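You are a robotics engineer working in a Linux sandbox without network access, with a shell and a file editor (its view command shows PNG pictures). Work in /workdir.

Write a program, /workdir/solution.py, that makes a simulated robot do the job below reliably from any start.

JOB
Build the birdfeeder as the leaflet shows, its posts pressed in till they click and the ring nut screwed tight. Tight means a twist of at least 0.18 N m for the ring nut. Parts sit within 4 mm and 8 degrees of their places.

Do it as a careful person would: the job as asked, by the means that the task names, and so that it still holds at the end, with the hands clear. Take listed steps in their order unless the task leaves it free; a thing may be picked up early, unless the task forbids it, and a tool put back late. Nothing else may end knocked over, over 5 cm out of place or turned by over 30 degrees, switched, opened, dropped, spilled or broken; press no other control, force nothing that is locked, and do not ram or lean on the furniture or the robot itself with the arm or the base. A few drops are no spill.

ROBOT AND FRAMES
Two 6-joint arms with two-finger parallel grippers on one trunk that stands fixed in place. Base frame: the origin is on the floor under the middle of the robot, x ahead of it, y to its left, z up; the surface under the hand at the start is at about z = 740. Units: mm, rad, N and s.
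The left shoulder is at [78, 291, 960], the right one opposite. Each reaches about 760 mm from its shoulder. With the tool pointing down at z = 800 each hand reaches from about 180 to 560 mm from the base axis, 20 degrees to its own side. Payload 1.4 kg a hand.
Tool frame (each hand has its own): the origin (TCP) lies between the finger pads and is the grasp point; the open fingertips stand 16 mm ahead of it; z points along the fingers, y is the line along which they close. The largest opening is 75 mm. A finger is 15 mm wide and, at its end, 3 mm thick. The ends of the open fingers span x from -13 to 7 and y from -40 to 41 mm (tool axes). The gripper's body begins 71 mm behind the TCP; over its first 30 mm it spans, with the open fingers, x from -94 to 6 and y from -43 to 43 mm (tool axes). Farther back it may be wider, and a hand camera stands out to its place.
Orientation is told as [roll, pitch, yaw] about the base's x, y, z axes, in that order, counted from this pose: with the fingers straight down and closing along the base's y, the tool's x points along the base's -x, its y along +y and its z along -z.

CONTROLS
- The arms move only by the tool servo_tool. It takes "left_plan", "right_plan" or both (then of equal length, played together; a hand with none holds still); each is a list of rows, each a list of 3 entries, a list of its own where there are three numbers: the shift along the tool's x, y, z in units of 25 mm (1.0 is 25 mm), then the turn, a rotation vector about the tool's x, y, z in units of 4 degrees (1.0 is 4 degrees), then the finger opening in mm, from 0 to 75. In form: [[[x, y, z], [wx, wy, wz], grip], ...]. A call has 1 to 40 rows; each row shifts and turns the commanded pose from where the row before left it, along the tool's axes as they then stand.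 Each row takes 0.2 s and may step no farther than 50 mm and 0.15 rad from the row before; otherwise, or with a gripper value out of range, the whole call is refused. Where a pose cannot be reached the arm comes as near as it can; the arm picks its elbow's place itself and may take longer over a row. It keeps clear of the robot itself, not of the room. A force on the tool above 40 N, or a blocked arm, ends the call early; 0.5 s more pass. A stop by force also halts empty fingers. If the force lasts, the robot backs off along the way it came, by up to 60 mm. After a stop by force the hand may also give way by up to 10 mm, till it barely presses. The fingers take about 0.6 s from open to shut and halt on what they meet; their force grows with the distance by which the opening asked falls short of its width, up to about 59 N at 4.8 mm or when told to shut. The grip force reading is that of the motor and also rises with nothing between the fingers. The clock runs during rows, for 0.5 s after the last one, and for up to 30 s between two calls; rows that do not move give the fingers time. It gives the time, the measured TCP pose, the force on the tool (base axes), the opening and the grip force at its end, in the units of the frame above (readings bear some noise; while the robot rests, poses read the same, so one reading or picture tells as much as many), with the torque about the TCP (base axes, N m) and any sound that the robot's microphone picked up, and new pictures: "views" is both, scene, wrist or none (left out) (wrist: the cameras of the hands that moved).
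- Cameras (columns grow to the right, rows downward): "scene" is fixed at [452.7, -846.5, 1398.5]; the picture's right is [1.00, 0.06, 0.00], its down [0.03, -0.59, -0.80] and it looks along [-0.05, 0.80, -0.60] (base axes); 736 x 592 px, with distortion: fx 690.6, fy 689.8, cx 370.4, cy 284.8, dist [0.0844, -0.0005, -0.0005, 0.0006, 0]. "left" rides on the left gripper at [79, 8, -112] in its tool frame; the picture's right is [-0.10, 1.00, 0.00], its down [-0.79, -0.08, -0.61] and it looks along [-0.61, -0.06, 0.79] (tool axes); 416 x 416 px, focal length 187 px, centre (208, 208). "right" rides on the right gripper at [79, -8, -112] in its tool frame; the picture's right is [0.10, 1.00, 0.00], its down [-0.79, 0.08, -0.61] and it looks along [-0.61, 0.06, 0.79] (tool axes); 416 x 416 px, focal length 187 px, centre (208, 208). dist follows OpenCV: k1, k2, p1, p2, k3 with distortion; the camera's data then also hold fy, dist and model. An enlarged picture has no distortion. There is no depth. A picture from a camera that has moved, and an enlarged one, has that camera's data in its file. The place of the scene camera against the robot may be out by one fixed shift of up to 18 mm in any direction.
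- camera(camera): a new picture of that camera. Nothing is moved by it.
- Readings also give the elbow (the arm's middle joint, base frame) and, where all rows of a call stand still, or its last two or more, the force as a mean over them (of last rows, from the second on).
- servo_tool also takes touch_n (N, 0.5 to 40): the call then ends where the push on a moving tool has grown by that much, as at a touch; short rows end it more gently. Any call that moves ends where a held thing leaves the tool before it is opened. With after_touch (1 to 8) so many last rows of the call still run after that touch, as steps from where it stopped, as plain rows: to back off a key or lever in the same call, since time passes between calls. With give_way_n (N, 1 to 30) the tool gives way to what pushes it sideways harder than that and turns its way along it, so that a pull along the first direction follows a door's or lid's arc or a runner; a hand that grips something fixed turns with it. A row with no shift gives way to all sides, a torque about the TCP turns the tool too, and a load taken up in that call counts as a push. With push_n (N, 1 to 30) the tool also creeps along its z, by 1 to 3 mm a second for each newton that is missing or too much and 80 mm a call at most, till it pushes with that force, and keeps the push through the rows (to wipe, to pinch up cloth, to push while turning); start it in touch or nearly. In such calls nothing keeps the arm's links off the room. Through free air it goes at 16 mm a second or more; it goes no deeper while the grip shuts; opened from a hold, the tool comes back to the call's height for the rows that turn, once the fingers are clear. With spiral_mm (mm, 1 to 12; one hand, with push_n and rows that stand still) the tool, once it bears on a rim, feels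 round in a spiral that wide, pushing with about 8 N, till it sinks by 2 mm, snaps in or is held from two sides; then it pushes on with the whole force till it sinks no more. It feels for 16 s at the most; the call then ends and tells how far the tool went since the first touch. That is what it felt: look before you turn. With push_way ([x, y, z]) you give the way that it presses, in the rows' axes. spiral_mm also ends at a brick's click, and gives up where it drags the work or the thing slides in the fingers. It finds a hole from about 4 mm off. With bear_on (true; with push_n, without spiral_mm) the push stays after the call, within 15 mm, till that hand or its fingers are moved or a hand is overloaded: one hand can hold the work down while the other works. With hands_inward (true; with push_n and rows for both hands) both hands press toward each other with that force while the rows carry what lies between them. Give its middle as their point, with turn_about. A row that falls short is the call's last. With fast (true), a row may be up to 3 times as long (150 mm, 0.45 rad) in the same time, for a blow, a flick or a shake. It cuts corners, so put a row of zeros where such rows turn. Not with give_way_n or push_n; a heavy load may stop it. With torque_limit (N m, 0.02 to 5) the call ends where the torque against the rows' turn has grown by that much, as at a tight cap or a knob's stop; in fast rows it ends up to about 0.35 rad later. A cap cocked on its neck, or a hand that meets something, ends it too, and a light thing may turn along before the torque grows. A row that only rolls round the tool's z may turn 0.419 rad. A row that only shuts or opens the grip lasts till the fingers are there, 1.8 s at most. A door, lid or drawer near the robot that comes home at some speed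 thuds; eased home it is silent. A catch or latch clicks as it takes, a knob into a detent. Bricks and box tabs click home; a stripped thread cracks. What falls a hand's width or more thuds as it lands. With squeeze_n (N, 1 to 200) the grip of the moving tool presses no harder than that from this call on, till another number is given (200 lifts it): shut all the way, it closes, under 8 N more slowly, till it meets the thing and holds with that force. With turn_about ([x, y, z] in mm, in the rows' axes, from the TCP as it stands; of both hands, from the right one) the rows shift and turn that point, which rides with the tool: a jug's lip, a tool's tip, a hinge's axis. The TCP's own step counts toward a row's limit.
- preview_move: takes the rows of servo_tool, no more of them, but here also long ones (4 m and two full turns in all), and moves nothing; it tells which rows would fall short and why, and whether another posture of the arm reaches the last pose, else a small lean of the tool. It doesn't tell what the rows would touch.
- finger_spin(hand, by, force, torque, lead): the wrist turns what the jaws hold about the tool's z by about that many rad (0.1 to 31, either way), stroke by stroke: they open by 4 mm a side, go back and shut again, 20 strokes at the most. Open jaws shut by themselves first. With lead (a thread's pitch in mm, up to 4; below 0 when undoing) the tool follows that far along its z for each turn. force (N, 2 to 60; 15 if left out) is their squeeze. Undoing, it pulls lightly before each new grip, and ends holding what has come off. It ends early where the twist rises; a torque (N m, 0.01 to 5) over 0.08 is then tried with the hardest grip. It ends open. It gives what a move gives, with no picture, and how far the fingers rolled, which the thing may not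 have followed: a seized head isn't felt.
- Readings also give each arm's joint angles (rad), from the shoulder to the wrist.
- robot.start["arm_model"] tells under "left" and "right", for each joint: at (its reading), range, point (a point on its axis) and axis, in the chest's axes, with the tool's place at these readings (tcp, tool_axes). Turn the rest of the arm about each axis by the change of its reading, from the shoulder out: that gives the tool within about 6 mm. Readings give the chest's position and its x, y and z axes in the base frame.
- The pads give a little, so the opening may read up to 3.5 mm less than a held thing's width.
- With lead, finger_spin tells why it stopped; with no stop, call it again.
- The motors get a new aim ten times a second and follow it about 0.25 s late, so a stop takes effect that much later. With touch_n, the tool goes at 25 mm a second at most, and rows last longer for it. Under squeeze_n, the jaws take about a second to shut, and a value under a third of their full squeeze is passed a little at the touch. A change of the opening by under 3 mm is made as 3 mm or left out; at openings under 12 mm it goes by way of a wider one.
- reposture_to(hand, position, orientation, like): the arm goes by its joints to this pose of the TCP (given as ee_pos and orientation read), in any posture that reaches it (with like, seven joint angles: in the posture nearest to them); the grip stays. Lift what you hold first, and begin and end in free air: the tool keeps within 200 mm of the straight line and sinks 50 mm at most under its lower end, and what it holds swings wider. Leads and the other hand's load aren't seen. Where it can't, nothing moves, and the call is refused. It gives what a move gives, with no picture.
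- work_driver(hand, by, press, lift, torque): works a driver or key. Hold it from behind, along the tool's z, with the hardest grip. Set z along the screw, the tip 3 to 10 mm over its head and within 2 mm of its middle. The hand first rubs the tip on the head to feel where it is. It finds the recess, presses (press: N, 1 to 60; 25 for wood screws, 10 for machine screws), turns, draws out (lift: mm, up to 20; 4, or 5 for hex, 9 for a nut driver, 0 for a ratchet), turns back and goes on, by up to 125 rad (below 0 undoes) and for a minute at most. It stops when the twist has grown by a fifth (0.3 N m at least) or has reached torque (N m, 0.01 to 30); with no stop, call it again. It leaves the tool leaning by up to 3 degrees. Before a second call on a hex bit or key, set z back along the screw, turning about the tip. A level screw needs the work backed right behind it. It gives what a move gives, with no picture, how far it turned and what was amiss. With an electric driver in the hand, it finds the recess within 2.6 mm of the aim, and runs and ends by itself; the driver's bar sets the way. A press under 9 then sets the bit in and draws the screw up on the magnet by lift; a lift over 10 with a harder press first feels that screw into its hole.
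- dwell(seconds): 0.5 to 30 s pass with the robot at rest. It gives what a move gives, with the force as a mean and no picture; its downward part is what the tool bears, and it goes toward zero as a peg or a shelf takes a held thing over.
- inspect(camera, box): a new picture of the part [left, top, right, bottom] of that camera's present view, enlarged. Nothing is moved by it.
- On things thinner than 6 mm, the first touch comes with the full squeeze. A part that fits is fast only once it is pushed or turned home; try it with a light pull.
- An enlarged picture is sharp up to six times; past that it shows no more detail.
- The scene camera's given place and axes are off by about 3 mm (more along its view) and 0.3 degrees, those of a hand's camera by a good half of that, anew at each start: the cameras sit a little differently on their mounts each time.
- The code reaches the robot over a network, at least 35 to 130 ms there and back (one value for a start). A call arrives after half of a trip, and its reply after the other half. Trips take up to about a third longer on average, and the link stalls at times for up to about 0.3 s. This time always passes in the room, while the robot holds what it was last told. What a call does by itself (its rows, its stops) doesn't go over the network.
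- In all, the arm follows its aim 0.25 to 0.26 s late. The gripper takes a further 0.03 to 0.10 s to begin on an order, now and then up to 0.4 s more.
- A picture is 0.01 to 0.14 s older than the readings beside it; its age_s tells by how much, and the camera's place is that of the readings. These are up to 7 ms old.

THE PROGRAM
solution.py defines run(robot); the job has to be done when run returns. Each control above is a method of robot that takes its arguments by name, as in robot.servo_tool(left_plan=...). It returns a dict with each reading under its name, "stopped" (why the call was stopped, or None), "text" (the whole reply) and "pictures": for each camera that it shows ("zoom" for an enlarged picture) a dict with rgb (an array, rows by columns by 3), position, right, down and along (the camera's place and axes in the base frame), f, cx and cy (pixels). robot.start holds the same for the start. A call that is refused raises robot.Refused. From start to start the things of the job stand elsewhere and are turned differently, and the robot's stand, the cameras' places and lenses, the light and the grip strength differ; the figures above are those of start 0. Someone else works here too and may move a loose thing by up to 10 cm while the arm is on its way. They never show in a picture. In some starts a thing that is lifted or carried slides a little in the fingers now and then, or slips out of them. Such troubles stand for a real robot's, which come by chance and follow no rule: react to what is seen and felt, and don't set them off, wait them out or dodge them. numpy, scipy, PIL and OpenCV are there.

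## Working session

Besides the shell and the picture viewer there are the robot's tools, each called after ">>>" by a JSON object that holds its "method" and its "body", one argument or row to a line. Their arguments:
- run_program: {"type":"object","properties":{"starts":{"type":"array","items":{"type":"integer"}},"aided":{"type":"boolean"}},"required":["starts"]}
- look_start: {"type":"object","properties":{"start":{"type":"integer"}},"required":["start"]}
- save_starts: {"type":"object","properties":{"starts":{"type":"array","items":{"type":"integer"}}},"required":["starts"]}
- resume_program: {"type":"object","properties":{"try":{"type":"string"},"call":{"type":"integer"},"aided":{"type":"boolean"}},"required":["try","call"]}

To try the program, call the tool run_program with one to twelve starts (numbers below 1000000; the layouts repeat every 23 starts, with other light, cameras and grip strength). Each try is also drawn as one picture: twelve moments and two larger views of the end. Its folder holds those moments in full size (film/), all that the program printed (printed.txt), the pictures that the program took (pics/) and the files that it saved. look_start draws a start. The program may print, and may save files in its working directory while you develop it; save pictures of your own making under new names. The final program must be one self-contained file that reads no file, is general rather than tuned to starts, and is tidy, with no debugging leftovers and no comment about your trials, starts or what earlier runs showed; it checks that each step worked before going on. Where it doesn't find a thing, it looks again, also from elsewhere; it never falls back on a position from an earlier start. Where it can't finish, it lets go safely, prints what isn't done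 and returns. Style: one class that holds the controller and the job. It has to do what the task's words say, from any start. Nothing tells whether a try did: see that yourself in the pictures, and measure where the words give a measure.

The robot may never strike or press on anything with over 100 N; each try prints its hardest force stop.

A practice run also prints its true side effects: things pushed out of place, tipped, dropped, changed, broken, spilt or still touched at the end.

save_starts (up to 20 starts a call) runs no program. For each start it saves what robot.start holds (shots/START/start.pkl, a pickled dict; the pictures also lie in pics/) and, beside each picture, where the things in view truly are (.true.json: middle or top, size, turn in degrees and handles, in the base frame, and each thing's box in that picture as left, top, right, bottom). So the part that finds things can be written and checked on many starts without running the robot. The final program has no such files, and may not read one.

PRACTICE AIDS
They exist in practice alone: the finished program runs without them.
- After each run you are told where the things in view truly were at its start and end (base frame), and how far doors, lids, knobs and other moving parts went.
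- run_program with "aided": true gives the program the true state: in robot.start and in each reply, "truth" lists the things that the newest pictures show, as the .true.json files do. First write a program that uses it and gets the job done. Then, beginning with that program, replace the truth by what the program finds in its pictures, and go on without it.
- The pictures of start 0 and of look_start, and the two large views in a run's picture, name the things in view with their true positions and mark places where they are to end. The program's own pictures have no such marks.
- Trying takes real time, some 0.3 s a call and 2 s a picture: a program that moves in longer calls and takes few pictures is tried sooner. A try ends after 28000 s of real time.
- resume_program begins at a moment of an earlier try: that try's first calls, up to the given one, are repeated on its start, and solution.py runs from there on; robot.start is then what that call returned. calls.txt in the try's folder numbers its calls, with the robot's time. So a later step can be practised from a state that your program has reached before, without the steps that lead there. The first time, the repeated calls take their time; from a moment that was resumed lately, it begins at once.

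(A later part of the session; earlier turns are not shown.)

```bash
cd /workdir && cat src/e_class.py
```

```text
# ---------------------------------------------------------------- the job

class Builder:
    """Moves the arms, keeps track of the parts and builds the feeder. A step that fails raises RuntimeError."""

    def __init__(self, robot):
        self.robot, self.reading = robot, robot.start
        self.random = np.random.default_rng(0)
        self.things, self.arms = [], []
        for name, side in (('left', 1), ('right', -1)):
            arm = Record(name=name, side=side, plain=arm_model(side), model=arm_model(side), opening=75.0,
                         load=None, parked=False, table=None, sightings=[])
            arm.aim = arm.read = read_pose(robot.start, name)
            arm.mount = arm.first_mount = arm.told_mount = inv(arm.read) @ camera_pose(robot.start['pictures'][name])
            self.arms.append(arm)

    # ------------------------------------------------------------ where things are

    def note(self, reply):
        self.reading = reply
        for arm in self.arms:
            arm.read = read_pose(reply, arm.name)

    def joints(self, arm):
        return joints_for(arm.plain, arm.read)

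    def tool(self, arm):
        return links(arm.model, self.joints(arm))[3]

    def width(self, arm):
        return self.reading[arm.name + '_width']

    def balls(self, arm):
        return arm_balls(arm.model, self.joints(arm), hand_balls(arm.side, self.width(arm)))

    def other(self, arm):
        return self.arms[arm is self.arms[0]]

    def all_of(self, kind):
        return [thing for thing in self.things if thing.kind == kind and not thing.lost]

    @property
    def base(self):
        return self.things[0]

    def missing(self):
        return [kind for kind, count in COUNTS.items() if len(self.all_of(kind)) < count]

    def add(self, kind, where, holder=None):
        """Notes a thing that was found, which may be one that had been lost."""
        lost = [thing for thing in self.things if thing.kind == kind and thing.lost]
        if lost:
            return self.move(lost[0], where)
        thing = Record(kind=kind, pose=where, holder=holder, grip=None, lost=False)
        self.things.insert(0 if kind == 'base' else len(self.things), thing)
        for part, places in RACK_PLACES.items() if kind == 'rack' else ():
            for place in places:
                self.add(part, where @ place, thing)

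    def move(self, thing, where):
        """Notes that a thing, with all that it holds, stands at where."""
        for part in self.things:
            if part.holder is thing:
                part.pose = where @ inv(thing.pose) @ part.pose
        thing.pose, thing.lost = where, False

    def standing(self, *without):
        """The things that stand about, as (shape, pose)."""
        return [(SHAPES[thing.kind], thing.pose) for thing in self.things
                if thing.grip is None and not (thing.holder or thing).lost
                and not any(thing is other for other in without)]

    def whole(self, thing):
        """A thing's shape together with the parts that stand firmly in it, and all of these things."""
        kinds = ('post', 'pane') if thing.kind == 'rack' else ('post',)
        parts = [part for part in self.things if part.holder is thing and part.kind in kinds]
        return joined(SHAPES[thing.kind], *((SHAPES[part.kind], inv(thing.pose) @ part.pose) for part in parts)), [thing] + parts

    def obstacles(self, arm=None, *without):
        """What the arms must keep clear of; for one arm, the other arm too."""
        shapes = [CHEST] + [shape for kind, shape in UNSEEN.items() if not self.all_of(kind)]
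        if arm:
            coarse = np.array([(-20, 0, -10, 40), (-44, 0, -70, 65), (-44, 0, -150, 40), (60, 0, -121, 45)], float)
            balls = arm_balls(self.other(arm).model, self.joints(self.other(arm)), coarse)
            shapes.append(shape_of(*(lathe(x, y, z - r, z + r, r, r) for x, y, z, r in balls)))
        return self.standing(*without) + [(shape, np.eye(4)) for shape in shapes]

    # ------------------------------------------------------------ moving

    def play(self, arm, aims, **options):
        """Sends the hand through commanded poses, a row each. Returns whether it was stopped short."""
        arm.parked = False
        for first in range(0, len(aims), 40):
            poses = np.array([arm.aim, *aims[first:first + 40]])
            rows = [[list(step[:3, 3] / 25), list(turn_of(step) / radians(4)), float(arm.opening)]
                    for step in inv(poses[:-1]) @ poses[1:]]
            try:
                self.note(self.robot.servo_tool(**{arm.name + '_plan': rows}, **options))
            except self.robot.Refused as refusal:
                raise RuntimeError(str(refusal)) from None
            arm.aim = poses[-1]
            if self.reading['stopped'] or 'out of reach' in self.reading['text']:
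                arm.aim = arm.read
                return True
        return False

    def glide(self, arm, aim, pace=20.0, rests=0, **options):
        """Moves the commanded pose straight to aim, by at most pace mm a row."""
        start = arm.aim
        step = gap(start, aim)
        count = int(max(norm(step[:3]) / pace, norm(step[3:]) / 0.1)) + 1
        aims = [nudged(start, step * k / count, start[:3, 3]) for k in range(1, count + 1)]
        return self.play(arm, aims + [aim] * rests, **options)

    def aim_for(self, arm, tool):
        return links(arm.plain, joints_for(arm.model, tool))[3]

    def reach(self, arm, tool, pace=20.0, **options):
        """Moves the hand straight to a true pose."""
        return self.glide(arm, self.aim_for(arm, tool), pace, **options)

    def creep(self, arm, step, rows=3):
        """Moves the commanded joints slowly by a step."""
        start = joints_for(arm.plain, arm.aim)
        return self.play(arm, links(arm.plain, np.linspace(start, start + step, rows + 1)[1:])[3])

    def lack(self, arm, tool):
        return joints_for(arm.model, tool) - self.joints(arm)

    def step(self, arm, tool, rise=0.0, gain=1.0):
        """Moves briskly to a true pose, making up for the arm's lag. The joints stick least if the
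        hand is on its way down already, or else rises first."""
        aim = links(arm.plain, joints_for(arm.plain, arm.aim) + gain * self.lack(arm, tool))[3]
        if self.play(arm, [shift(z=height) @ aim for height in ((rise, rise, rise / 2, 0) if rise else (0,))]):
            raise RuntimeError('the %s hand met something' % arm.name)

    def travel(self, arm, tool):
        """Takes the hand and its load to a true pose, round whatever is in the way."""
        balls = hand_balls(arm.side, max(self.width(arm), arm.opening))
        if arm.load:
            balls = np.vstack([balls, placed_balls(inv(arm.load.grip), balls_of(SHAPES[arm.load.kind]))])
        corners = route(arm.model, self.joints(arm), joints_for(arm.model, tool), balls,
                        self.obstacles(arm), self.random)
        if corners is None:
            raise RuntimeError('there is no free way for the %s hand' % arm.name)
        aims = links(arm.plain, np.vstack([np.linspace(a, b, 200) for a, b in zip(corners, corners[1:])]))[3]
        steps = inv(aims[:-1]) @ aims[1:]
        effort = np.maximum(norm(steps[:, :3, 3], axis=1) / 36, norm(turn_of(steps), axis=1) / 0.125)
        effort = np.r_[0, np.cumsum(effort)]
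        to_corner = np.abs(effort[:, None] - np.r_[effort[::200], effort[-1]]).min(1)
        rows = np.r_[0, np.cumsum(np.diff(effort) / np.minimum(0.25 + 0.75 * to_corner[1:], 1))]
        picks = np.searchsorted(rows, np.linspace(0, rows[-1], int(rows[-1]) + 2)[1:]).clip(0, len(aims) - 1)
        slack = gap(arm.aim, aims[0])
        if norm(slack[:3]) > 8 or norm(slack[3:]) > 0.02:
            self.glide(arm, aims[0])
        if self.play(arm, aims[np.r_[picks, -1]]):
            raise RuntimeError('the %s arm was stopped on its way' % arm.name)

    def set_fingers(self, arm, opening, squeeze=200):
        arm.opening = opening
        self.play(arm, [arm.aim], squeeze_n=squeeze)

    def park(self, arm):
        if not arm.parked:
            self.travel(arm, shift(250, 440 * arm.side, 1030) @ pointing(0.4 * arm.side, 0.25))
            arm.parked = True

    # ------------------------------------------------------------ looking

    def look(self, arm, points=None):
        """A picture from the hand's camera, enlarged round the points if any are given."""
        if points is None:
            picture = self.robot.camera(camera=arm.name)['pictures'][arm.name]
        else:
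            spots = pixels(self.lens(arm), points).clip(0, PICTURE)
            half = np.clip(np.ptp(spots, axis=0).max() / 2 + 4, PICTURE / 12, PICTURE / 2)
            middle = ((spots.min(0) + spots.max(0)) / 2).clip(half, PICTURE - half)
            box = np.r_[middle - half, middle + half].clip(0, PICTURE)
            picture = self.robot.inspect(camera=arm.name, box=[float(side) for side in box])['pictures']['zoom']
        arm.read = camera_pose(picture) @ inv(arm.told_mount)
        return view_of(picture, self.tool(arm) @ arm.mount, np.vstack([
            placed_balls(self.tool(arm), hand_balls(arm.side, self.width(arm))), self.balls(self.other(arm))]))

    def lens(self, arm):
        whole = self.robot.start['pictures'][arm.name]
        return Record(camera=self.tool(arm) @ arm.mount, f=whole['f'], centre=(whole['cx'], whole['cy']))

    def look_at(self, arm, kind, poses, margin):
        """An enlarged picture of a thing that has one of these poses, give or take the margin."""
        corners = np.vstack(hulls(FULL_RACK if kind == 'rack' else SHAPES[kind]))
        if kind == 'base':
            corners = corners[corners[:, 2] <= RIM]
        corners = carry(np.array(poses), corners).reshape(-1, 3)
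        return self.look(arm, np.vstack([corners + (margin * i, margin * j, 0) for i, j in CORNERS]))

    def gazes(self, arm, point, distances, tilts=range(-10, 40, 15)):
        """Free poses from which the hand's camera has the point above the fingertips, the nearest first."""
        azimuth = np.arctan2(point[1] - 300 * arm.side, point[0] - 60)
        heading, tilt, far = np.array(list(product(radians(range(-80, 81, 20)), radians(tilts), distances))).T
        seen = arm.mount[:3, 3] + np.outer(far, (-0.24, 0, 0.97))
        tools = shift(*point) @ pointing(azimuth + heading, tilt) @ shift(*-seen.T)
        eyes = (tools @ arm.mount)[:, :3, 3]
        screens = [(shape, where) for shape, where in self.standing() if shape.high[2] > 100 > len(shape.blocks) * 20]
        good = (merit(arm.model, tools, 75, self.obstacles(arm), 25) > 20) & (tools[:, 2, 3] > TABLE + 100)
        for shape, where in screens:
            good &= ~hidden(shape, carry(inv(where), point), carry(inv(where), eyes), 12)
        tools = tools[good]
        return tools[np.argsort(norm((joints_for(arm.model, tools) - self.joints(arm)) * LEVERS, axis=1))]

    def patches(self, view, table, kind):
        """Guesses at things of this kind in the view, apart from the things that are known."""
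        masks, free = colours(view, table)
        known = np.zeros(free.shape, np.uint8)
        for shape, where in self.standing():
            for corners in hulls(shape):
                spots = pixels(view, carry(where, corners)).clip(-2000, 2000)
                cv2.fillConvexPoly(known, cv2.convexHull(np.int32(spots)), 1)
        known = cv2.dilate(known, np.ones((int(view.f / 45) | 1,) * 2, np.uint8)) > 0
        return guesses(view, masks[kind] & ~known, free & ~known, SOLIDS[kind], attitudes(kind))

    def identify(self, arm, kind, guesses):
        """Looks closely at the guesses for a patch. Returns the fit if such a thing truly is there."""
        view = self.look_at(arm, kind, [guess.pose for guess in guesses], 12)
        patches = self.patches(view, arm.table, kind)
        if not patches:
            return None
        starts = [option.pose for option in patches[0]]
        if kind == 'base':
            starts = starts[0] @ yaws(360, 90)
        shape = FULL_RACK if kind == 'rack' else SHAPES[kind]
        depth, tilt = {'nut': (3, 10), 'base': (10, 3), 'rack': (10, 3)}.get(kind, (4, 1.5))
        best = max((fit([shadowless(view) if kind == 'nut' else view], shape, start, (12, 12, depth, tilt, tilt, 8),
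                        self.standing(), 14, reaches=FAR) for start in starts), key=lambda r: r.count * r.quality ** 2)
        best.score = patches[0][0].score
        middle = carry(best.pose, SHAPES[kind].middle)
        apart = clearance(np.r_[middle, 0][None, None], self.standing())[0] > 1
        if kind == 'nut':
            likely = best.score > 0.6 and best.quality > 0.45
        else:
            likely = best.score > 0.3 and best.quality > 0.65
        return best if likely and apart and within_reach(middle) and best.count > len(shape.edges) / 4 else None

    def scan(self, arm, kinds):
        """Adds the things of these kinds that the hand's camera can make out from where it is."""
        view = self.look(arm)
        arm.table = table_tint(view)
        for kind in kinds:
            for options in self.patches(view, arm.table, kind)[:COUNTS[kind] + 1]:
                middle = carry(options[0].pose, SHAPES[kind].middle)
                near = norm((middle - view.camera[:3, 3])[:2]) < 1.7 * (view.camera[2, 3] - TABLE)
                if kind in self.missing() and options[0].score > 0.25 and within_reach(middle) and near:
                    found = self.identify(arm, kind, options)
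                    if found:
                        self.add(kind, found.pose)
        return view

    def search(self, kinds, near=(400, 0)):
        """Looks over the table, beginning near a place, till no thing of these kinds is missing."""
        spots = [np.array([x, y, TABLE]) for x in (240, 400, 560, 700) for y in range(-525, 526, 150)]
        for variety in (1, 30):
            unseen = list(spots)
            while unseen and set(kinds) & set(self.missing()):
                unseen.sort(key=lambda spot: norm(spot[:2] - near))
                spot = unseen.pop(0)
                arm = self.arms[int(spot[1] < 0)]
                self.park(self.other(arm))
                tools = self.gazes(arm, spot, (270, 320, 380, 450))[:variety]
                if len(tools):
                    arm.opening = 75.0
                    self.travel(arm, self.random.choice(tools))
                    view = self.scan(arm, [kind for kind in self.missing() if kind in kinds])
                    unseen = [spot for spot in unseen if norm(spot - view.camera[:3, 3]) > 400 or not in_sight(
                        view, spot + [(70 * i, 70 * j, 40) for i, j in CORNERS], self.standing()).all()]
        return not set(kinds) & set(self.missing())

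    # ------------------------------------------------------------ calibrating

    def calibrate_mount(self, arm):
        """Finds the camera's true place on the hand from its view of the fingers."""
        tool = self.tool(arm)
        view = self.look(arm, carry(tool, [(7, -48, 16), (7, 48, 16), (7, 0, -30)]))
        view.camera, view.balls = arm.mount, view.balls[:0]
        found = fit([view], fingers_shape(self.width(arm)), np.eye(4), (3, 3, 3, 0.15, 0.15, 0.15),
                    search=14, anchor=np.zeros(3), reaches=FAR)
        if found.quality > 0.75:
            arm.mount = arm.first_mount = inv(found.pose) @ arm.mount
        return found.quality > 0.75

    def calibrate(self, arm, landmark, count):
        """Finds how the arm truly stands against its readings, from views of a thing on the table."""
        self.park(self.other(arm))
        shape = SHAPES[landmark.kind]
        sightings, tried = [], [self.joints(arm)]
        while len(sightings) < count and len(tried) < 3 * count:
            middle = carry(landmark.pose, (*shape.middle[:2], 20))
            tools = self.gazes(arm, middle, (250, 300, 360), range(-10, 60, 15))
            if not len(tools):
                break
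            joints = joints_for(arm.model, tools)
            novelty = norm((joints[:, None] - tried) * (1, 1, 1, 1, 1, 0.5), axis=2).min(1)
            choice = (novelty - np.linspace(0, 0.3, len(tools))).argmax() if len(tried) > 1 else 0
            self.travel(arm, tools[choice])
            tried.append(joints[choice])
            view = self.look_at(arm, landmark.kind, [landmark.pose], 15)
            found = fit([view], shape, landmark.pose, (20, 20, 20, 4, 4, 4), self.standing(landmark), 40, reaches=FAR)
            if found.quality < 0.5:
                self.refind(landmark, arm)
            if found.quality < 0.7 or found.count < len(shape.edges) / 3:
                continue
            spread = 0.5 if landmark is self.base else 1.2
            sightings.append((self.joints(arm), inv(view.camera) @ found.pose, len(arm.sightings), spread))
            model, mount, misses = calibration(arm.side, arm.first_mount, arm.sightings + sightings)
            if misses[len(arm.sightings):].max() > 4.5 * spread:
                sightings = []
                self.move(landmark, level(found.pose))
            else:
                arm.model, arm.mount = model, mount
                self.move(landmark, level(self.tool(arm) @ mount @ sightings[-1][1]))
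        arm.sightings += sightings
        return len(sightings) == count

    def refind(self, thing, arm):
        """Looks for a thing that isn't where it was."""
        thing.lost = True
        self.scan(arm, [thing.kind])
        if not self.search([thing.kind], thing.pose[:2, 3]):
            raise RuntimeError('the %s cannot be found' % thing.kind)

    def survey(self):
        for arm in self.arms:
            self.park(arm)
            for heading in (0.8, -0.3, 1.2):
                if self.calibrate_mount(arm):
                    break
                self.travel(arm, shift(250, 440 * arm.side, 1030) @ pointing(heading * arm.side, 0.1))
        if not self.search(['base', 'rack']):
            raise RuntimeError('the base and the rack cannot be found')
        for arm in self.arms[::-1]:
            if not self.calibrate(arm, self.base, 7):
                raise RuntimeError('the base cannot be seen well')
            if arm.side < 0:
                self.calibrate(arm, self.all_of('rack')[0], 3)
        self.search(['frame', 'roof'], (450, 400))
        for thing in sorted(self.all_of('frame') + self.all_of('roof'), key=lambda thing: thing.kind)[:1]:
            self.calibrate(self.arms[int(thing.pose[1, 3] < 0)], thing, 3)
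        self.search(COUNTS, (300, 500))
```

```bash
cd /workdir && cat src/f_job.py; cat dev/tail.py dev/x_job.py; cat build.sh sl.sh
```

```text
    # ------------------------------------------------------------ measuring parts

    def measure(self, arm, thing):
        """Finds anew, from close by, where a standing thing is. Returns whether it is still about there."""
        anchor = carry(inv((thing.holder or thing).pose) @ thing.pose, SHAPES[thing.kind].middle)
        thing = thing.holder or thing
        shape, parts = self.whole(thing)
        view = self.look_at(arm, thing.kind, [thing.pose], 10)
        tilt = {'nut': 10, 'rack': 1}.get(thing.kind, 2)
        found = locate([shadowless(view) if thing.kind == 'nut' else view], shape, thing.pose,
                       (8, 8, 3, tilt, tilt, 6), self.standing(*parts), anchor, 12)
        if found.quality > 0.55 and found.count > 25:
            self.move(thing, found.pose)
        return found.quality > 0.55 and found.count > 25

    def fit_feeder(self, view, spread, anchor, slide):
        """Fits the base, with the posts that are fast in it, to a view; slide is how many mm to search."""
        shape, parts = self.whole(self.base)
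        loads = [(SHAPES[arm.load.kind], self.load_pose(arm)) for arm in self.arms if arm.load]
        return locate([view], shape, self.base.pose, spread, self.standing(*parts) + loads, anchor, slide)

    def base_seen(self, arm, point):
        """Where this arm's camera has the base, with most care for a point in the base's frame."""
        points = np.array([(125 * i, 125 * j, 10) for i, j in CORNERS] + [point + (0, 0, 20)])
        found = self.fit_feeder(self.look(arm, carry(self.base.pose, points)), (10, 10, 4, 1, 1, 3), point, 18)
        if found.quality < 0.6 or found.count < 50:
            raise RuntimeError('the base was not where it had been')
        return found.pose

    def load_pose(self, arm):
        return self.tool(arm) @ inv(arm.load.grip)

    def measure_load(self, plan):
        """Finds how the load stands to its place, from both hands' cameras. Returns whether it could."""
        arm, thing, shape = plan.arm, plan.thing, SHAPES[plan.thing.kind]
        mouth = plan.mouth
        points = np.vstack([carry(self.load_pose(arm), np.vstack(hulls(shape))),
                            carry(self.base.pose, mouth - (0, 0, 20))])
        points = np.vstack([points + 12 * np.array(corner) for corner in product(SIGNS, repeat=3)])
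        own, side = self.look(arm, points), self.look(self.other(arm), points)
        found = self.fit_feeder(own, (2, 2, 1.5, 0.15, 0.15, 0.5), mouth, 4)
        if found.quality > 0.5:
            self.move(self.base, found.pose)
        side.camera = self.base.pose @ plan.eye
        found = self.fit_feeder(side, (2, 2, 1.5, 0.15, 0.15, 0.5), mouth, 4)
        if found.quality > 0.5:
            plan.eye = inv(found.pose) @ side.camera
        side.camera = self.base.pose @ plan.eye
        back = inv(self.tool(arm))
        for view in (own, side):
            view.camera, view.balls = back @ view.camera, placed_balls(back, view.balls)
        screens = [(other, back @ where) for other, where in self.standing()]
        spread, anchor = (2.5, 1.5, 2.5, 1.5, 4, 1.5), thing.grip[:3, 3]
        found = locate([own, side], shape, inv(thing.grip), spread, screens, anchor, 5, 0.7, (0, 2))
        for swing in radians([0, 10, -10, 20, -20, 30, -30, 42, -42]) if found.quality < 0.6 else ():
            other = locate([own, side], shape, about(1, swing) @ inv(thing.grip), spread, screens, anchor, 10, 0, (0, 2))
            found = max(found, other, key=lambda result: result.count * result.quality)
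        if found.quality > 0.5 and found.count > 30:
            thing.grip = inv(found.pose)
        return found.quality > 0.5 and found.count > 30

    def watch(self, plan):
        """Brings the other hand to where its camera sees the load meet its guide from the side."""
        arm, eye, kind = plan.arm, self.other(plan.arm), KINDS[plan.thing.kind]
        shape, where = SHAPES[plan.thing.kind], self.base.pose @ shift(z=kind.mouth + 5) @ plan.place
        tools = np.array([self.goal(plan, height) for height in (kind.mouth + 5, plan.release, kind.clear + 25)])
        balls = arm_balls(arm.model, joints_for(arm.model, tools), hand_balls(arm.side, plan.width))
        own = unit(where[:3, 3] - (tools[0] @ arm.mount)[:3, 3])
        gazes = self.gazes(eye, where[:3, 3], (260, 310, 370, 440), range(-10, 80, 12))
        values, lens, others = [], self.lens(eye), np.vstack(balls)
        for tool in gazes:
            mine = arm_balls(eye.model, joints_for(eye.model, tool), hand_balls(eye.side, 75))
            room = (cdist(mine[:, :3], others[:, :3]) - mine[:, 3:] - others[:, 3]).min()
            view = Record(**{**vars(lens), 'camera': tool @ eye.mount}, balls=balls[0], rgb=np.zeros((PICTURE, PICTURE)))
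            ray = where[:3, 3] - view.camera[:3, 3]
            seen = len(samples(view, shape, where, self.standing())[0])
            values.append(np.clip(room / 25 - 1, 0, 1) * seen * norm(np.cross(unit(ray), own)) * np.hypot(*unit(ray)[:2]) ** 0.5
                          * (unit(ray)[2] < -0.3) / norm(ray) ** 0.5)
        if not np.any(values):
            raise RuntimeError('the %s cannot be watched' % plan.thing.kind)
        self.travel(eye, gazes[np.argmax(values)])
        plan.eye = inv(self.base_seen(eye, plan.mouth)) @ self.lens(eye).camera

    # ------------------------------------------------------------ taking and placing

    def plan(self, things, places):
        """The best way to take one of the things and put it in one of the places on the base."""
        best = Record(value=-np.inf)
        for thing, arm in product(things, self.arms):
            kind = KINDS[thing.kind]
            obstacles = self.obstacles(None, thing)
            grips, widths, taking = pick_options(arm.model, thing.kind, thing.pose, TABLE, obstacles, HOVER)
            if not len(grips):
                continue
            goals = (np.array(places)[:, None] @ kind.turns).reshape(-1, 4, 4)
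            placing, release = place_options(arm.model, grips, widths, self.base.pose @ goals, obstacles,
                                             kind.clear + 20, kind.drop)
            value = taking[:, None] + placing
            i, j = np.unravel_index(value.argmax(), value.shape)
            if value[i, j] > best.value:
                best = Record(value=value[i, j], thing=thing, arm=arm, grip=grips[i], width=widths[i],
                              place=goals[j], release=release[i, j])
        if best.value == -np.inf:
            raise RuntimeError('no hand can bring the %s to its place' % things[0].kind)
        return best

    def take(self, plan):
        arm, thing = plan.arm, plan.thing
        self.park(self.other(arm))
        arm.opening = min(plan.width + 12, 75)
        self.travel(arm, shift(z=HOVER) @ thing.pose @ plan.grip)
        if not self.measure(arm, thing):
            self.refind(thing.holder or thing, arm)
            raise RuntimeError('the %s was not where it had been' % thing.kind)
        tool = thing.pose @ plan.grip
        self.reach(arm, shift(z=18) @ tool, 12)
        self.step(arm, shift(z=8) @ tool)
        self.step(arm, tool)
        self.set_fingers(arm, 0, 12 if thing.kind == 'cup' else 200)
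        self.play(arm, [arm.aim] * 2)
        held = self.tool(arm)
        grip = inv(thing.pose) @ held
        thing.grip = plan.grip @ shift(*(inv(plan.grip) @ grip)[:3, 3] * (1, 0, 1))
        arm.load, thing.holder = thing, None
        self.glide(arm, shift(z=18) @ arm.aim, 6)
        self.reach(arm, shift(z=HOVER) @ held)
        if not max(plan.width - 4.5, 1) < self.width(arm) < plan.width + 3:
            raise RuntimeError('the %s was not gripped well' % thing.kind)

    def goal(self, plan, height):
        """The tool's pose with the load so high above its place."""
        return self.base.pose @ shift(z=height) @ plan.place @ plan.thing.grip

    def offset(self, plan):
        """Where the load's foot is, from its place, in the base's axes."""
        return (inv(self.base.pose) @ self.load_pose(plan.arm) - plan.place)[:3, 3]

    def line_up(self, plan):
        arm, kind = plan.arm, KINDS[plan.thing.kind]
        plan.mouth = carry(plan.place, (0, 0, SHAPES[plan.thing.kind].low[2] + kind.mouth))
        self.travel(arm, self.goal(plan, kind.clear + 20))
        self.move(self.base, self.base_seen(arm, plan.mouth))
        self.watch(plan)
        self.measure_load(plan)
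        self.reach(arm, self.goal(plan, kind.mouth + 8), 8)
        if not self.measure_load(plan):
            raise RuntimeError('the %s cannot be seen in the hand' % plan.thing.kind)

    def enter(self, plan):
        """Brings the load into the mouth of its guide."""
        arm, mouth, inside = plan.arm, KINDS[plan.thing.kind].mouth, KINDS[plan.thing.kind].inside
        self.step(arm, self.goal(plan, mouth + 2.5))
        for attempt in range(24):
            self.measure_load(plan)
            if norm(self.offset(plan)[:2]) < 0.8 + 0.1 * attempt:
                self.glide(arm, shift(z=inside - 2.5 - self.offset(plan)[2]) @ arm.aim, 5, touch_n=8)
                if self.offset(plan)[2] < inside:
                    return
                self.reach(arm, self.goal(plan, mouth + 12))
                self.reach(arm, self.goal(plan, mouth + 3), 5)
            else:
                self.step(arm, self.goal(plan, mouth + 2.5), 12, 0.8)
        raise RuntimeError('the %s does not go in' % plan.thing.kind)

    def lower(self, plan):
        """Slides the load down its guide, to where it is let go."""
        arm = plan.arm
        for _ in range(4):
            self.reach(arm, self.goal(plan, plan.release - 3), 6, touch_n=12)
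            if self.offset(plan)[2] < plan.release + 2:
                return
        raise RuntimeError('the %s is stuck' % plan.thing.kind)

    def press(self, plan):
        """Presses the load down till it clicks, and keeps the soft wrist from swerving."""
        arm, start = plan.arm, plan.arm.aim
        for _ in range(9):
            step = winding(arm.model, self.joints(arm), self.load_pose(arm)[:3, 3], (0, 0, -4))
            step += self.lack(arm, self.goal(plan, self.offset(plan)[2])) * (0, 0, 0, 0.7, 0.7, 0.7)
            if self.creep(arm, step) or self.reading.get('heard'):
                break
        clicked = bool(self.reading.get('heard'))
        self.glide(arm, start, 5)
        return clicked

    def let_go(self, plan):
        arm, thing = plan.arm, plan.thing
        self.set_fingers(arm, plan.width + 7)
        self.play(arm, [arm.aim] * 2)
        self.reach(arm, self.goal(plan, KINDS[thing.kind].clear + 20), 12)
        arm.load, thing.grip, thing.holder, thing.pose = None, None, self.base, self.base.pose @ plan.place

# ================= dev =================
import pickle, time, os, traceback, sys
np.set_printoptions(precision=2,suppress=True,linewidth=170)
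T0=time.time()
DEV=Record(b=None,proxy=None,views=[],moves=[])
def log(*a):
    with open('log.txt','a') as f: print('[%d %.0fs %.0fw]'%(DEV.proxy.n,DEV.b.reading['t'],time.time()-T0) if DEV.b else '',*a,file=f)
def draw(v,items,scale=1,obstacles=()):
    im=cv2.resize(v.rgb[...,::-1],None,fx=scale,fy=scale,interpolation=cv2.INTER_CUBIC)
    for sh,T in items:
        P,uv,n=samples(v,sh,T,obstacles)
        if not len(P): continue
        d,w=nearest_edges(v,uv,n,2)
        for p,dd,ww in zip((uv+0.5)*scale-0.5,d,w):
            cv2.circle(im,tuple(np.round(p*16).astype(int).tolist()),14,(255,255,0) if abs(dd)<1.2 and ww>0.2 else (255,0,255),-1,cv2.LINE_AA,4)
    return im
def ty(T):
    z=T[:3,2]; y=T[:3,1]; yaw=np.arctan2(-y[0],y[1]); return '%d/%d/%d'%(np.degrees(yaw),np.degrees(np.arctan2(z[0]*cos(yaw)+z[1]*sin(yaw),-z[2])),np.degrees(np.arcsin(y[2])))
def g6(a,b): 
    g=gap(a,b); return np.r_[g[:3],np.degrees(g[3:])]
def p6(T): return np.r_[T[:3,3],np.degrees(turn_of(T))].round(1)
class Proxy:
    def __init__(s,robot,n=0): s._r=robot; s.n=n; s.start=robot.start; s.Refused=robot.Refused; s.truth=robot.start.get('truth')
    def __getattr__(s,name):
        f=getattr(s._r,name)
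        def call(**k):
            s.n+=1; r=f(**k)
            if r.get('truth'): s.truth=r['truth']
            if name not in('inspect','camera'):
                extra=[l for l in r['text'].split('\n') if l.split(':')[0].strip() not in r and l.strip()]
                snd={k2:v for k2,v in r.items() if (not k2.startswith(('left','right','chest','t','pictures')) or 'reach' in k2 or 'slip' in k2 or 'slid' in k2) and v}
                snd={k2:v for k2,v in snd.items() if not k2.startswith('stopped in')}
                if snd or extra: log('   reply',str(snd)[:260],extra)
                DEV.moves.append(dict(n=s.n,name=name,k=k,aims=[a.aim for a in DEV.b.arms],r={a:b for a,b in r.items() if a not in('pictures','text','truth')}))
            return r
        return call
_fit=fit; _locate=locate
def locate(views,shape,start,spread,obstacles=(),*a,**k):
    r=_locate(views,shape,start,spread,obstacles,*a,**k); kind=([n for n,s in SHAPES.items() if np.allclose(s.low,shape.low)]+['other'])[0]; who=sys._getframe(1).f_code.co_name
    if who not in('<genexpr>','<listcomp>'):
        log('  fit',who,kind,'q%.2f'%r.quality,r.count,g6(start,r.pose)); [keep(v,kind,shape,r,obstacles,who,i) for i,v in enumerate(views)]
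    return r
def keep(v,kind,shape,r,obstacles,who,i=0):
    os.makedirs('v',exist_ok=True); name='v/%04d_%s_%s_%d'%(DEV.proxy.n,who,kind,i)
    while os.path.exists(name+'.jpg'): name+='b'
    cv2.imwrite(name+'.jpg',draw(v,[(shape,r.pose)],1,obstacles))
    pickle.dump(dict(png=cv2.imencode('.png',v.rgb)[1],f=v.f,centre=v.centre,camera=v.camera,balls=v.balls,pose=r.pose,quality=r.quality,count=r.count,kind=kind,things=[(t.kind,t.pose) for t in DEV.b.things if t.grip is None],obstacles=[([n for n,s in SHAPES.items() if s is o][0],w) for o,w in obstacles]),open(name+'.pkl','wb'))
def checkpoint(tag=''):
    b=DEV.b; os.makedirs('state',exist_ok=True); log('CHECKPOINT',tag)
    pickle.dump(({k:v for k,v in b.__dict__.items() if k not in('robot','reading')},{k:v for k,v in b.reading.items() if k!='pictures'},DEV.proxy.start),open('state/%d.pkl'%DEV.proxy.n,'wb'))
    pickle.dump(DEV.moves,open('moves.pkl','wb'))
    print(DEV.proxy.n,b.reading['t'],*b.reading['left_ee_pos'],*b.reading['right_ee_pos'],file=open('state/index.txt','a'))
def begin(robot):
    DEV.proxy=Proxy(robot)
    if robot.start['t']>0.01:
        def far(l):
            v=[float(x) for x in l.split()[1:]]; return abs(v[0]-robot.start['t'])+norm(np.r_[robot.start['left_ee_pos'],robot.start['right_ee_pos']]-v[1:])
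        import glob
        _,folder,n=min(((far(l),f.split('/')[3],l.split()[0]) for f in sorted(glob.glob('/workdir/runs/*/state/index.txt'))[::-1] for l in open(f)),key=lambda x:x[0])
        state,reading,start=pickle.load(open('/workdir/runs/%s/state/%s.pkl'%(folder,n),'rb'))
        b=Builder.__new__(Builder); b.__dict__.update(state); b.robot=DEV.proxy; b.reading={**reading,**{k:v for k,v in robot.start.items() if k in reading}}; DEV.proxy.start=start; DEV.proxy.n=int(n); DEV.b=b
        log('resumed',folder,n,reading['t'],[g6(pose(reading[a.name+'_ee_pos']),pose(b.reading[a.name+'_ee_pos']))[:3] for a in b.arms])
        return b,True
    DEV.b=Builder(DEV.proxy); return DEV.b,False
def wrap(name,after=None):
    f=getattr(Builder,name)
    def g(self,*a,**k):
        log(name,*[getattr(x,'name',None) or getattr(x,'kind',None) or (x if isinstance(x,(str,int,float)) or (isinstance(x,list) and isinstance(x[0],str)) else p6(x) if getattr(x,'shape',0)==(4,4) else '') for x in a])
        try: r=f(self,*a,**k)
        except RuntimeError as e: log(name,'RAISED',e); raise
        if after: after(self,r,*a)
        return r
    setattr(Builder,name,g)
_identify=Builder.identify
def identify(self,arm,kind,rough):
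    got=[]; global fit; f=fit
    def spy(*a,**k): r=_fit(*a,**k); got.append((r,a[0][0])); return r
    fit=spy
    try: r=_identify(self,arm,kind,rough)
    finally: fit=f
    if got:
        x,v=max(got,key=lambda g:g[0].count*g[0].quality**2); keep(v,kind,FULL_RACK if kind=='rack' else SHAPES[kind],x,self.standing(),'id')
        log('  identify',kind,'OK' if r else 'no','s%.2f/%.2f q%.2f'%(rough[0].score,getattr(x,'score',-1),x.quality),x.count,p6(x.pose))
    else: log('  identify',kind,'nothing',p6(rough[0].pose))
    return r
Builder.identify=identify
for name in ('scan','search','calibrate','refind'): wrap(name)
NO_REFIND=True

def after_plan(b,r,*a): log('  plan',r.arm.name,'v%.1f'%r.value,r.thing.pose[:2,3],ty(r.thing.pose@r.grip),'->',r.place[:2,3],ty(b.base.pose@r.place@r.grip),'rel',r.release,'grip',r.grip[:3,3])
wrap('plan',after_plan)
wrap('take',lambda b,r,p:log('  held',b.width(p.arm),g6(inv(p.grip),inv(p.thing.grip))))
wrap('line_up',lambda b,r,p:log('  offset',b.offset(p)))

def st(b,p,tag):
    arm=p.arm
    log(tag,b.offset(p),'rot',g6(b.goal(p,0),b.tool(arm))[3:],'F',b.reading[arm.name+'_contact_force'],'lag',(arm.aim-arm.read)[:3,3],'w',b.width(arm))
def spy(name):
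    f=getattr(Builder,name)
    def g(self,arm,*a,**k):
        r=f(self,arm,*a,**k); p=getattr(self,'p',None)
        if p and p.arm is arm and arm.load is p.thing and norm(self.offset(p)[:2])<30: st(self,p,'    '+name+'<'+sys._getframe(1).f_code.co_name)
        return r
    setattr(Builder,name,g)
for name in ('creep','glide','step'): spy(name)
for name in ('enter','lower','press','let_go'): wrap(name,lambda b,r,p:log('  ->',r))
wrap('watch',lambda b,r,p:log('  eye',(b.base.pose@p.eye)[:3,3]-(b.base.pose@p.place)[:3,3],ty(b.tool(b.other(p.arm)))))
wrap('measure_load',lambda b,r,p:st(b,p,'  seen %s'%r))
KINDS_TO_DO=['cone','post','pane','cup','perch','frame','roof','washer']
def far_first(b,kind):
    taken=[t.pose[:3,3] for t in b.all_of(kind) if t.holder is b.base]
    free=[s for s in seats(kind) if all(norm((b.base.pose@s)[:2,3]-t[:2])>10 for t in taken)]
    return sorted(free,key=lambda s:-(b.base.pose@s)[0,3])
def run(robot):
    b,resumed=begin(robot)
    try:
        if resumed: Builder.refind=lambda *a: 1/0
        if not resumed: b.survey(); checkpoint('survey')
        for kind in KINDS_TO_DO:
            while far_first(b,kind):
                p=b.p=b.plan([t for t in b.all_of(kind) if t.holder is not b.base],far_first(b,kind)[:1])
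                b.take(p); b.line_up(p); checkpoint('lined '+kind); b.enter(p); b.lower(p)
                if kind=='post': b.press(p)
                b.let_go(p); keep(b.look_at(b.other(p.arm),kind,[p.thing.pose],15),kind,SHAPES[kind],Record(pose=p.thing.pose,quality=1,count=99),b.standing(p.thing),'placed'); checkpoint('placed '+kind)
    except Exception: log(traceback.format_exc()); print('EXC'); checkpoint('exc')
#!/bin/bash
# build.sh [experiment]  -> solution.py
cd /workdir
if [ -z "$1" ]; then cat src/[a-z]_*.py > solution.py; else cat src/[a-z]_*.py dev/tail.py dev/x_$1.py > solution.py; fi
python3 -m py_compile solution.py && wc -l solution.py
#!/bin/bash
# short log
cut -c1-170 runs/$1/log.txt | grep -v "fit_feeder\|measure_load $\|-> None\|CHECKPOINT lined\|line_up\|offset\|watch $\|take $\|plan  $\|^  \|lower $\|let_go $" | sed 's/ lag.*//; s/ [0-9]*w\]/]/; s/  */ /g'
```

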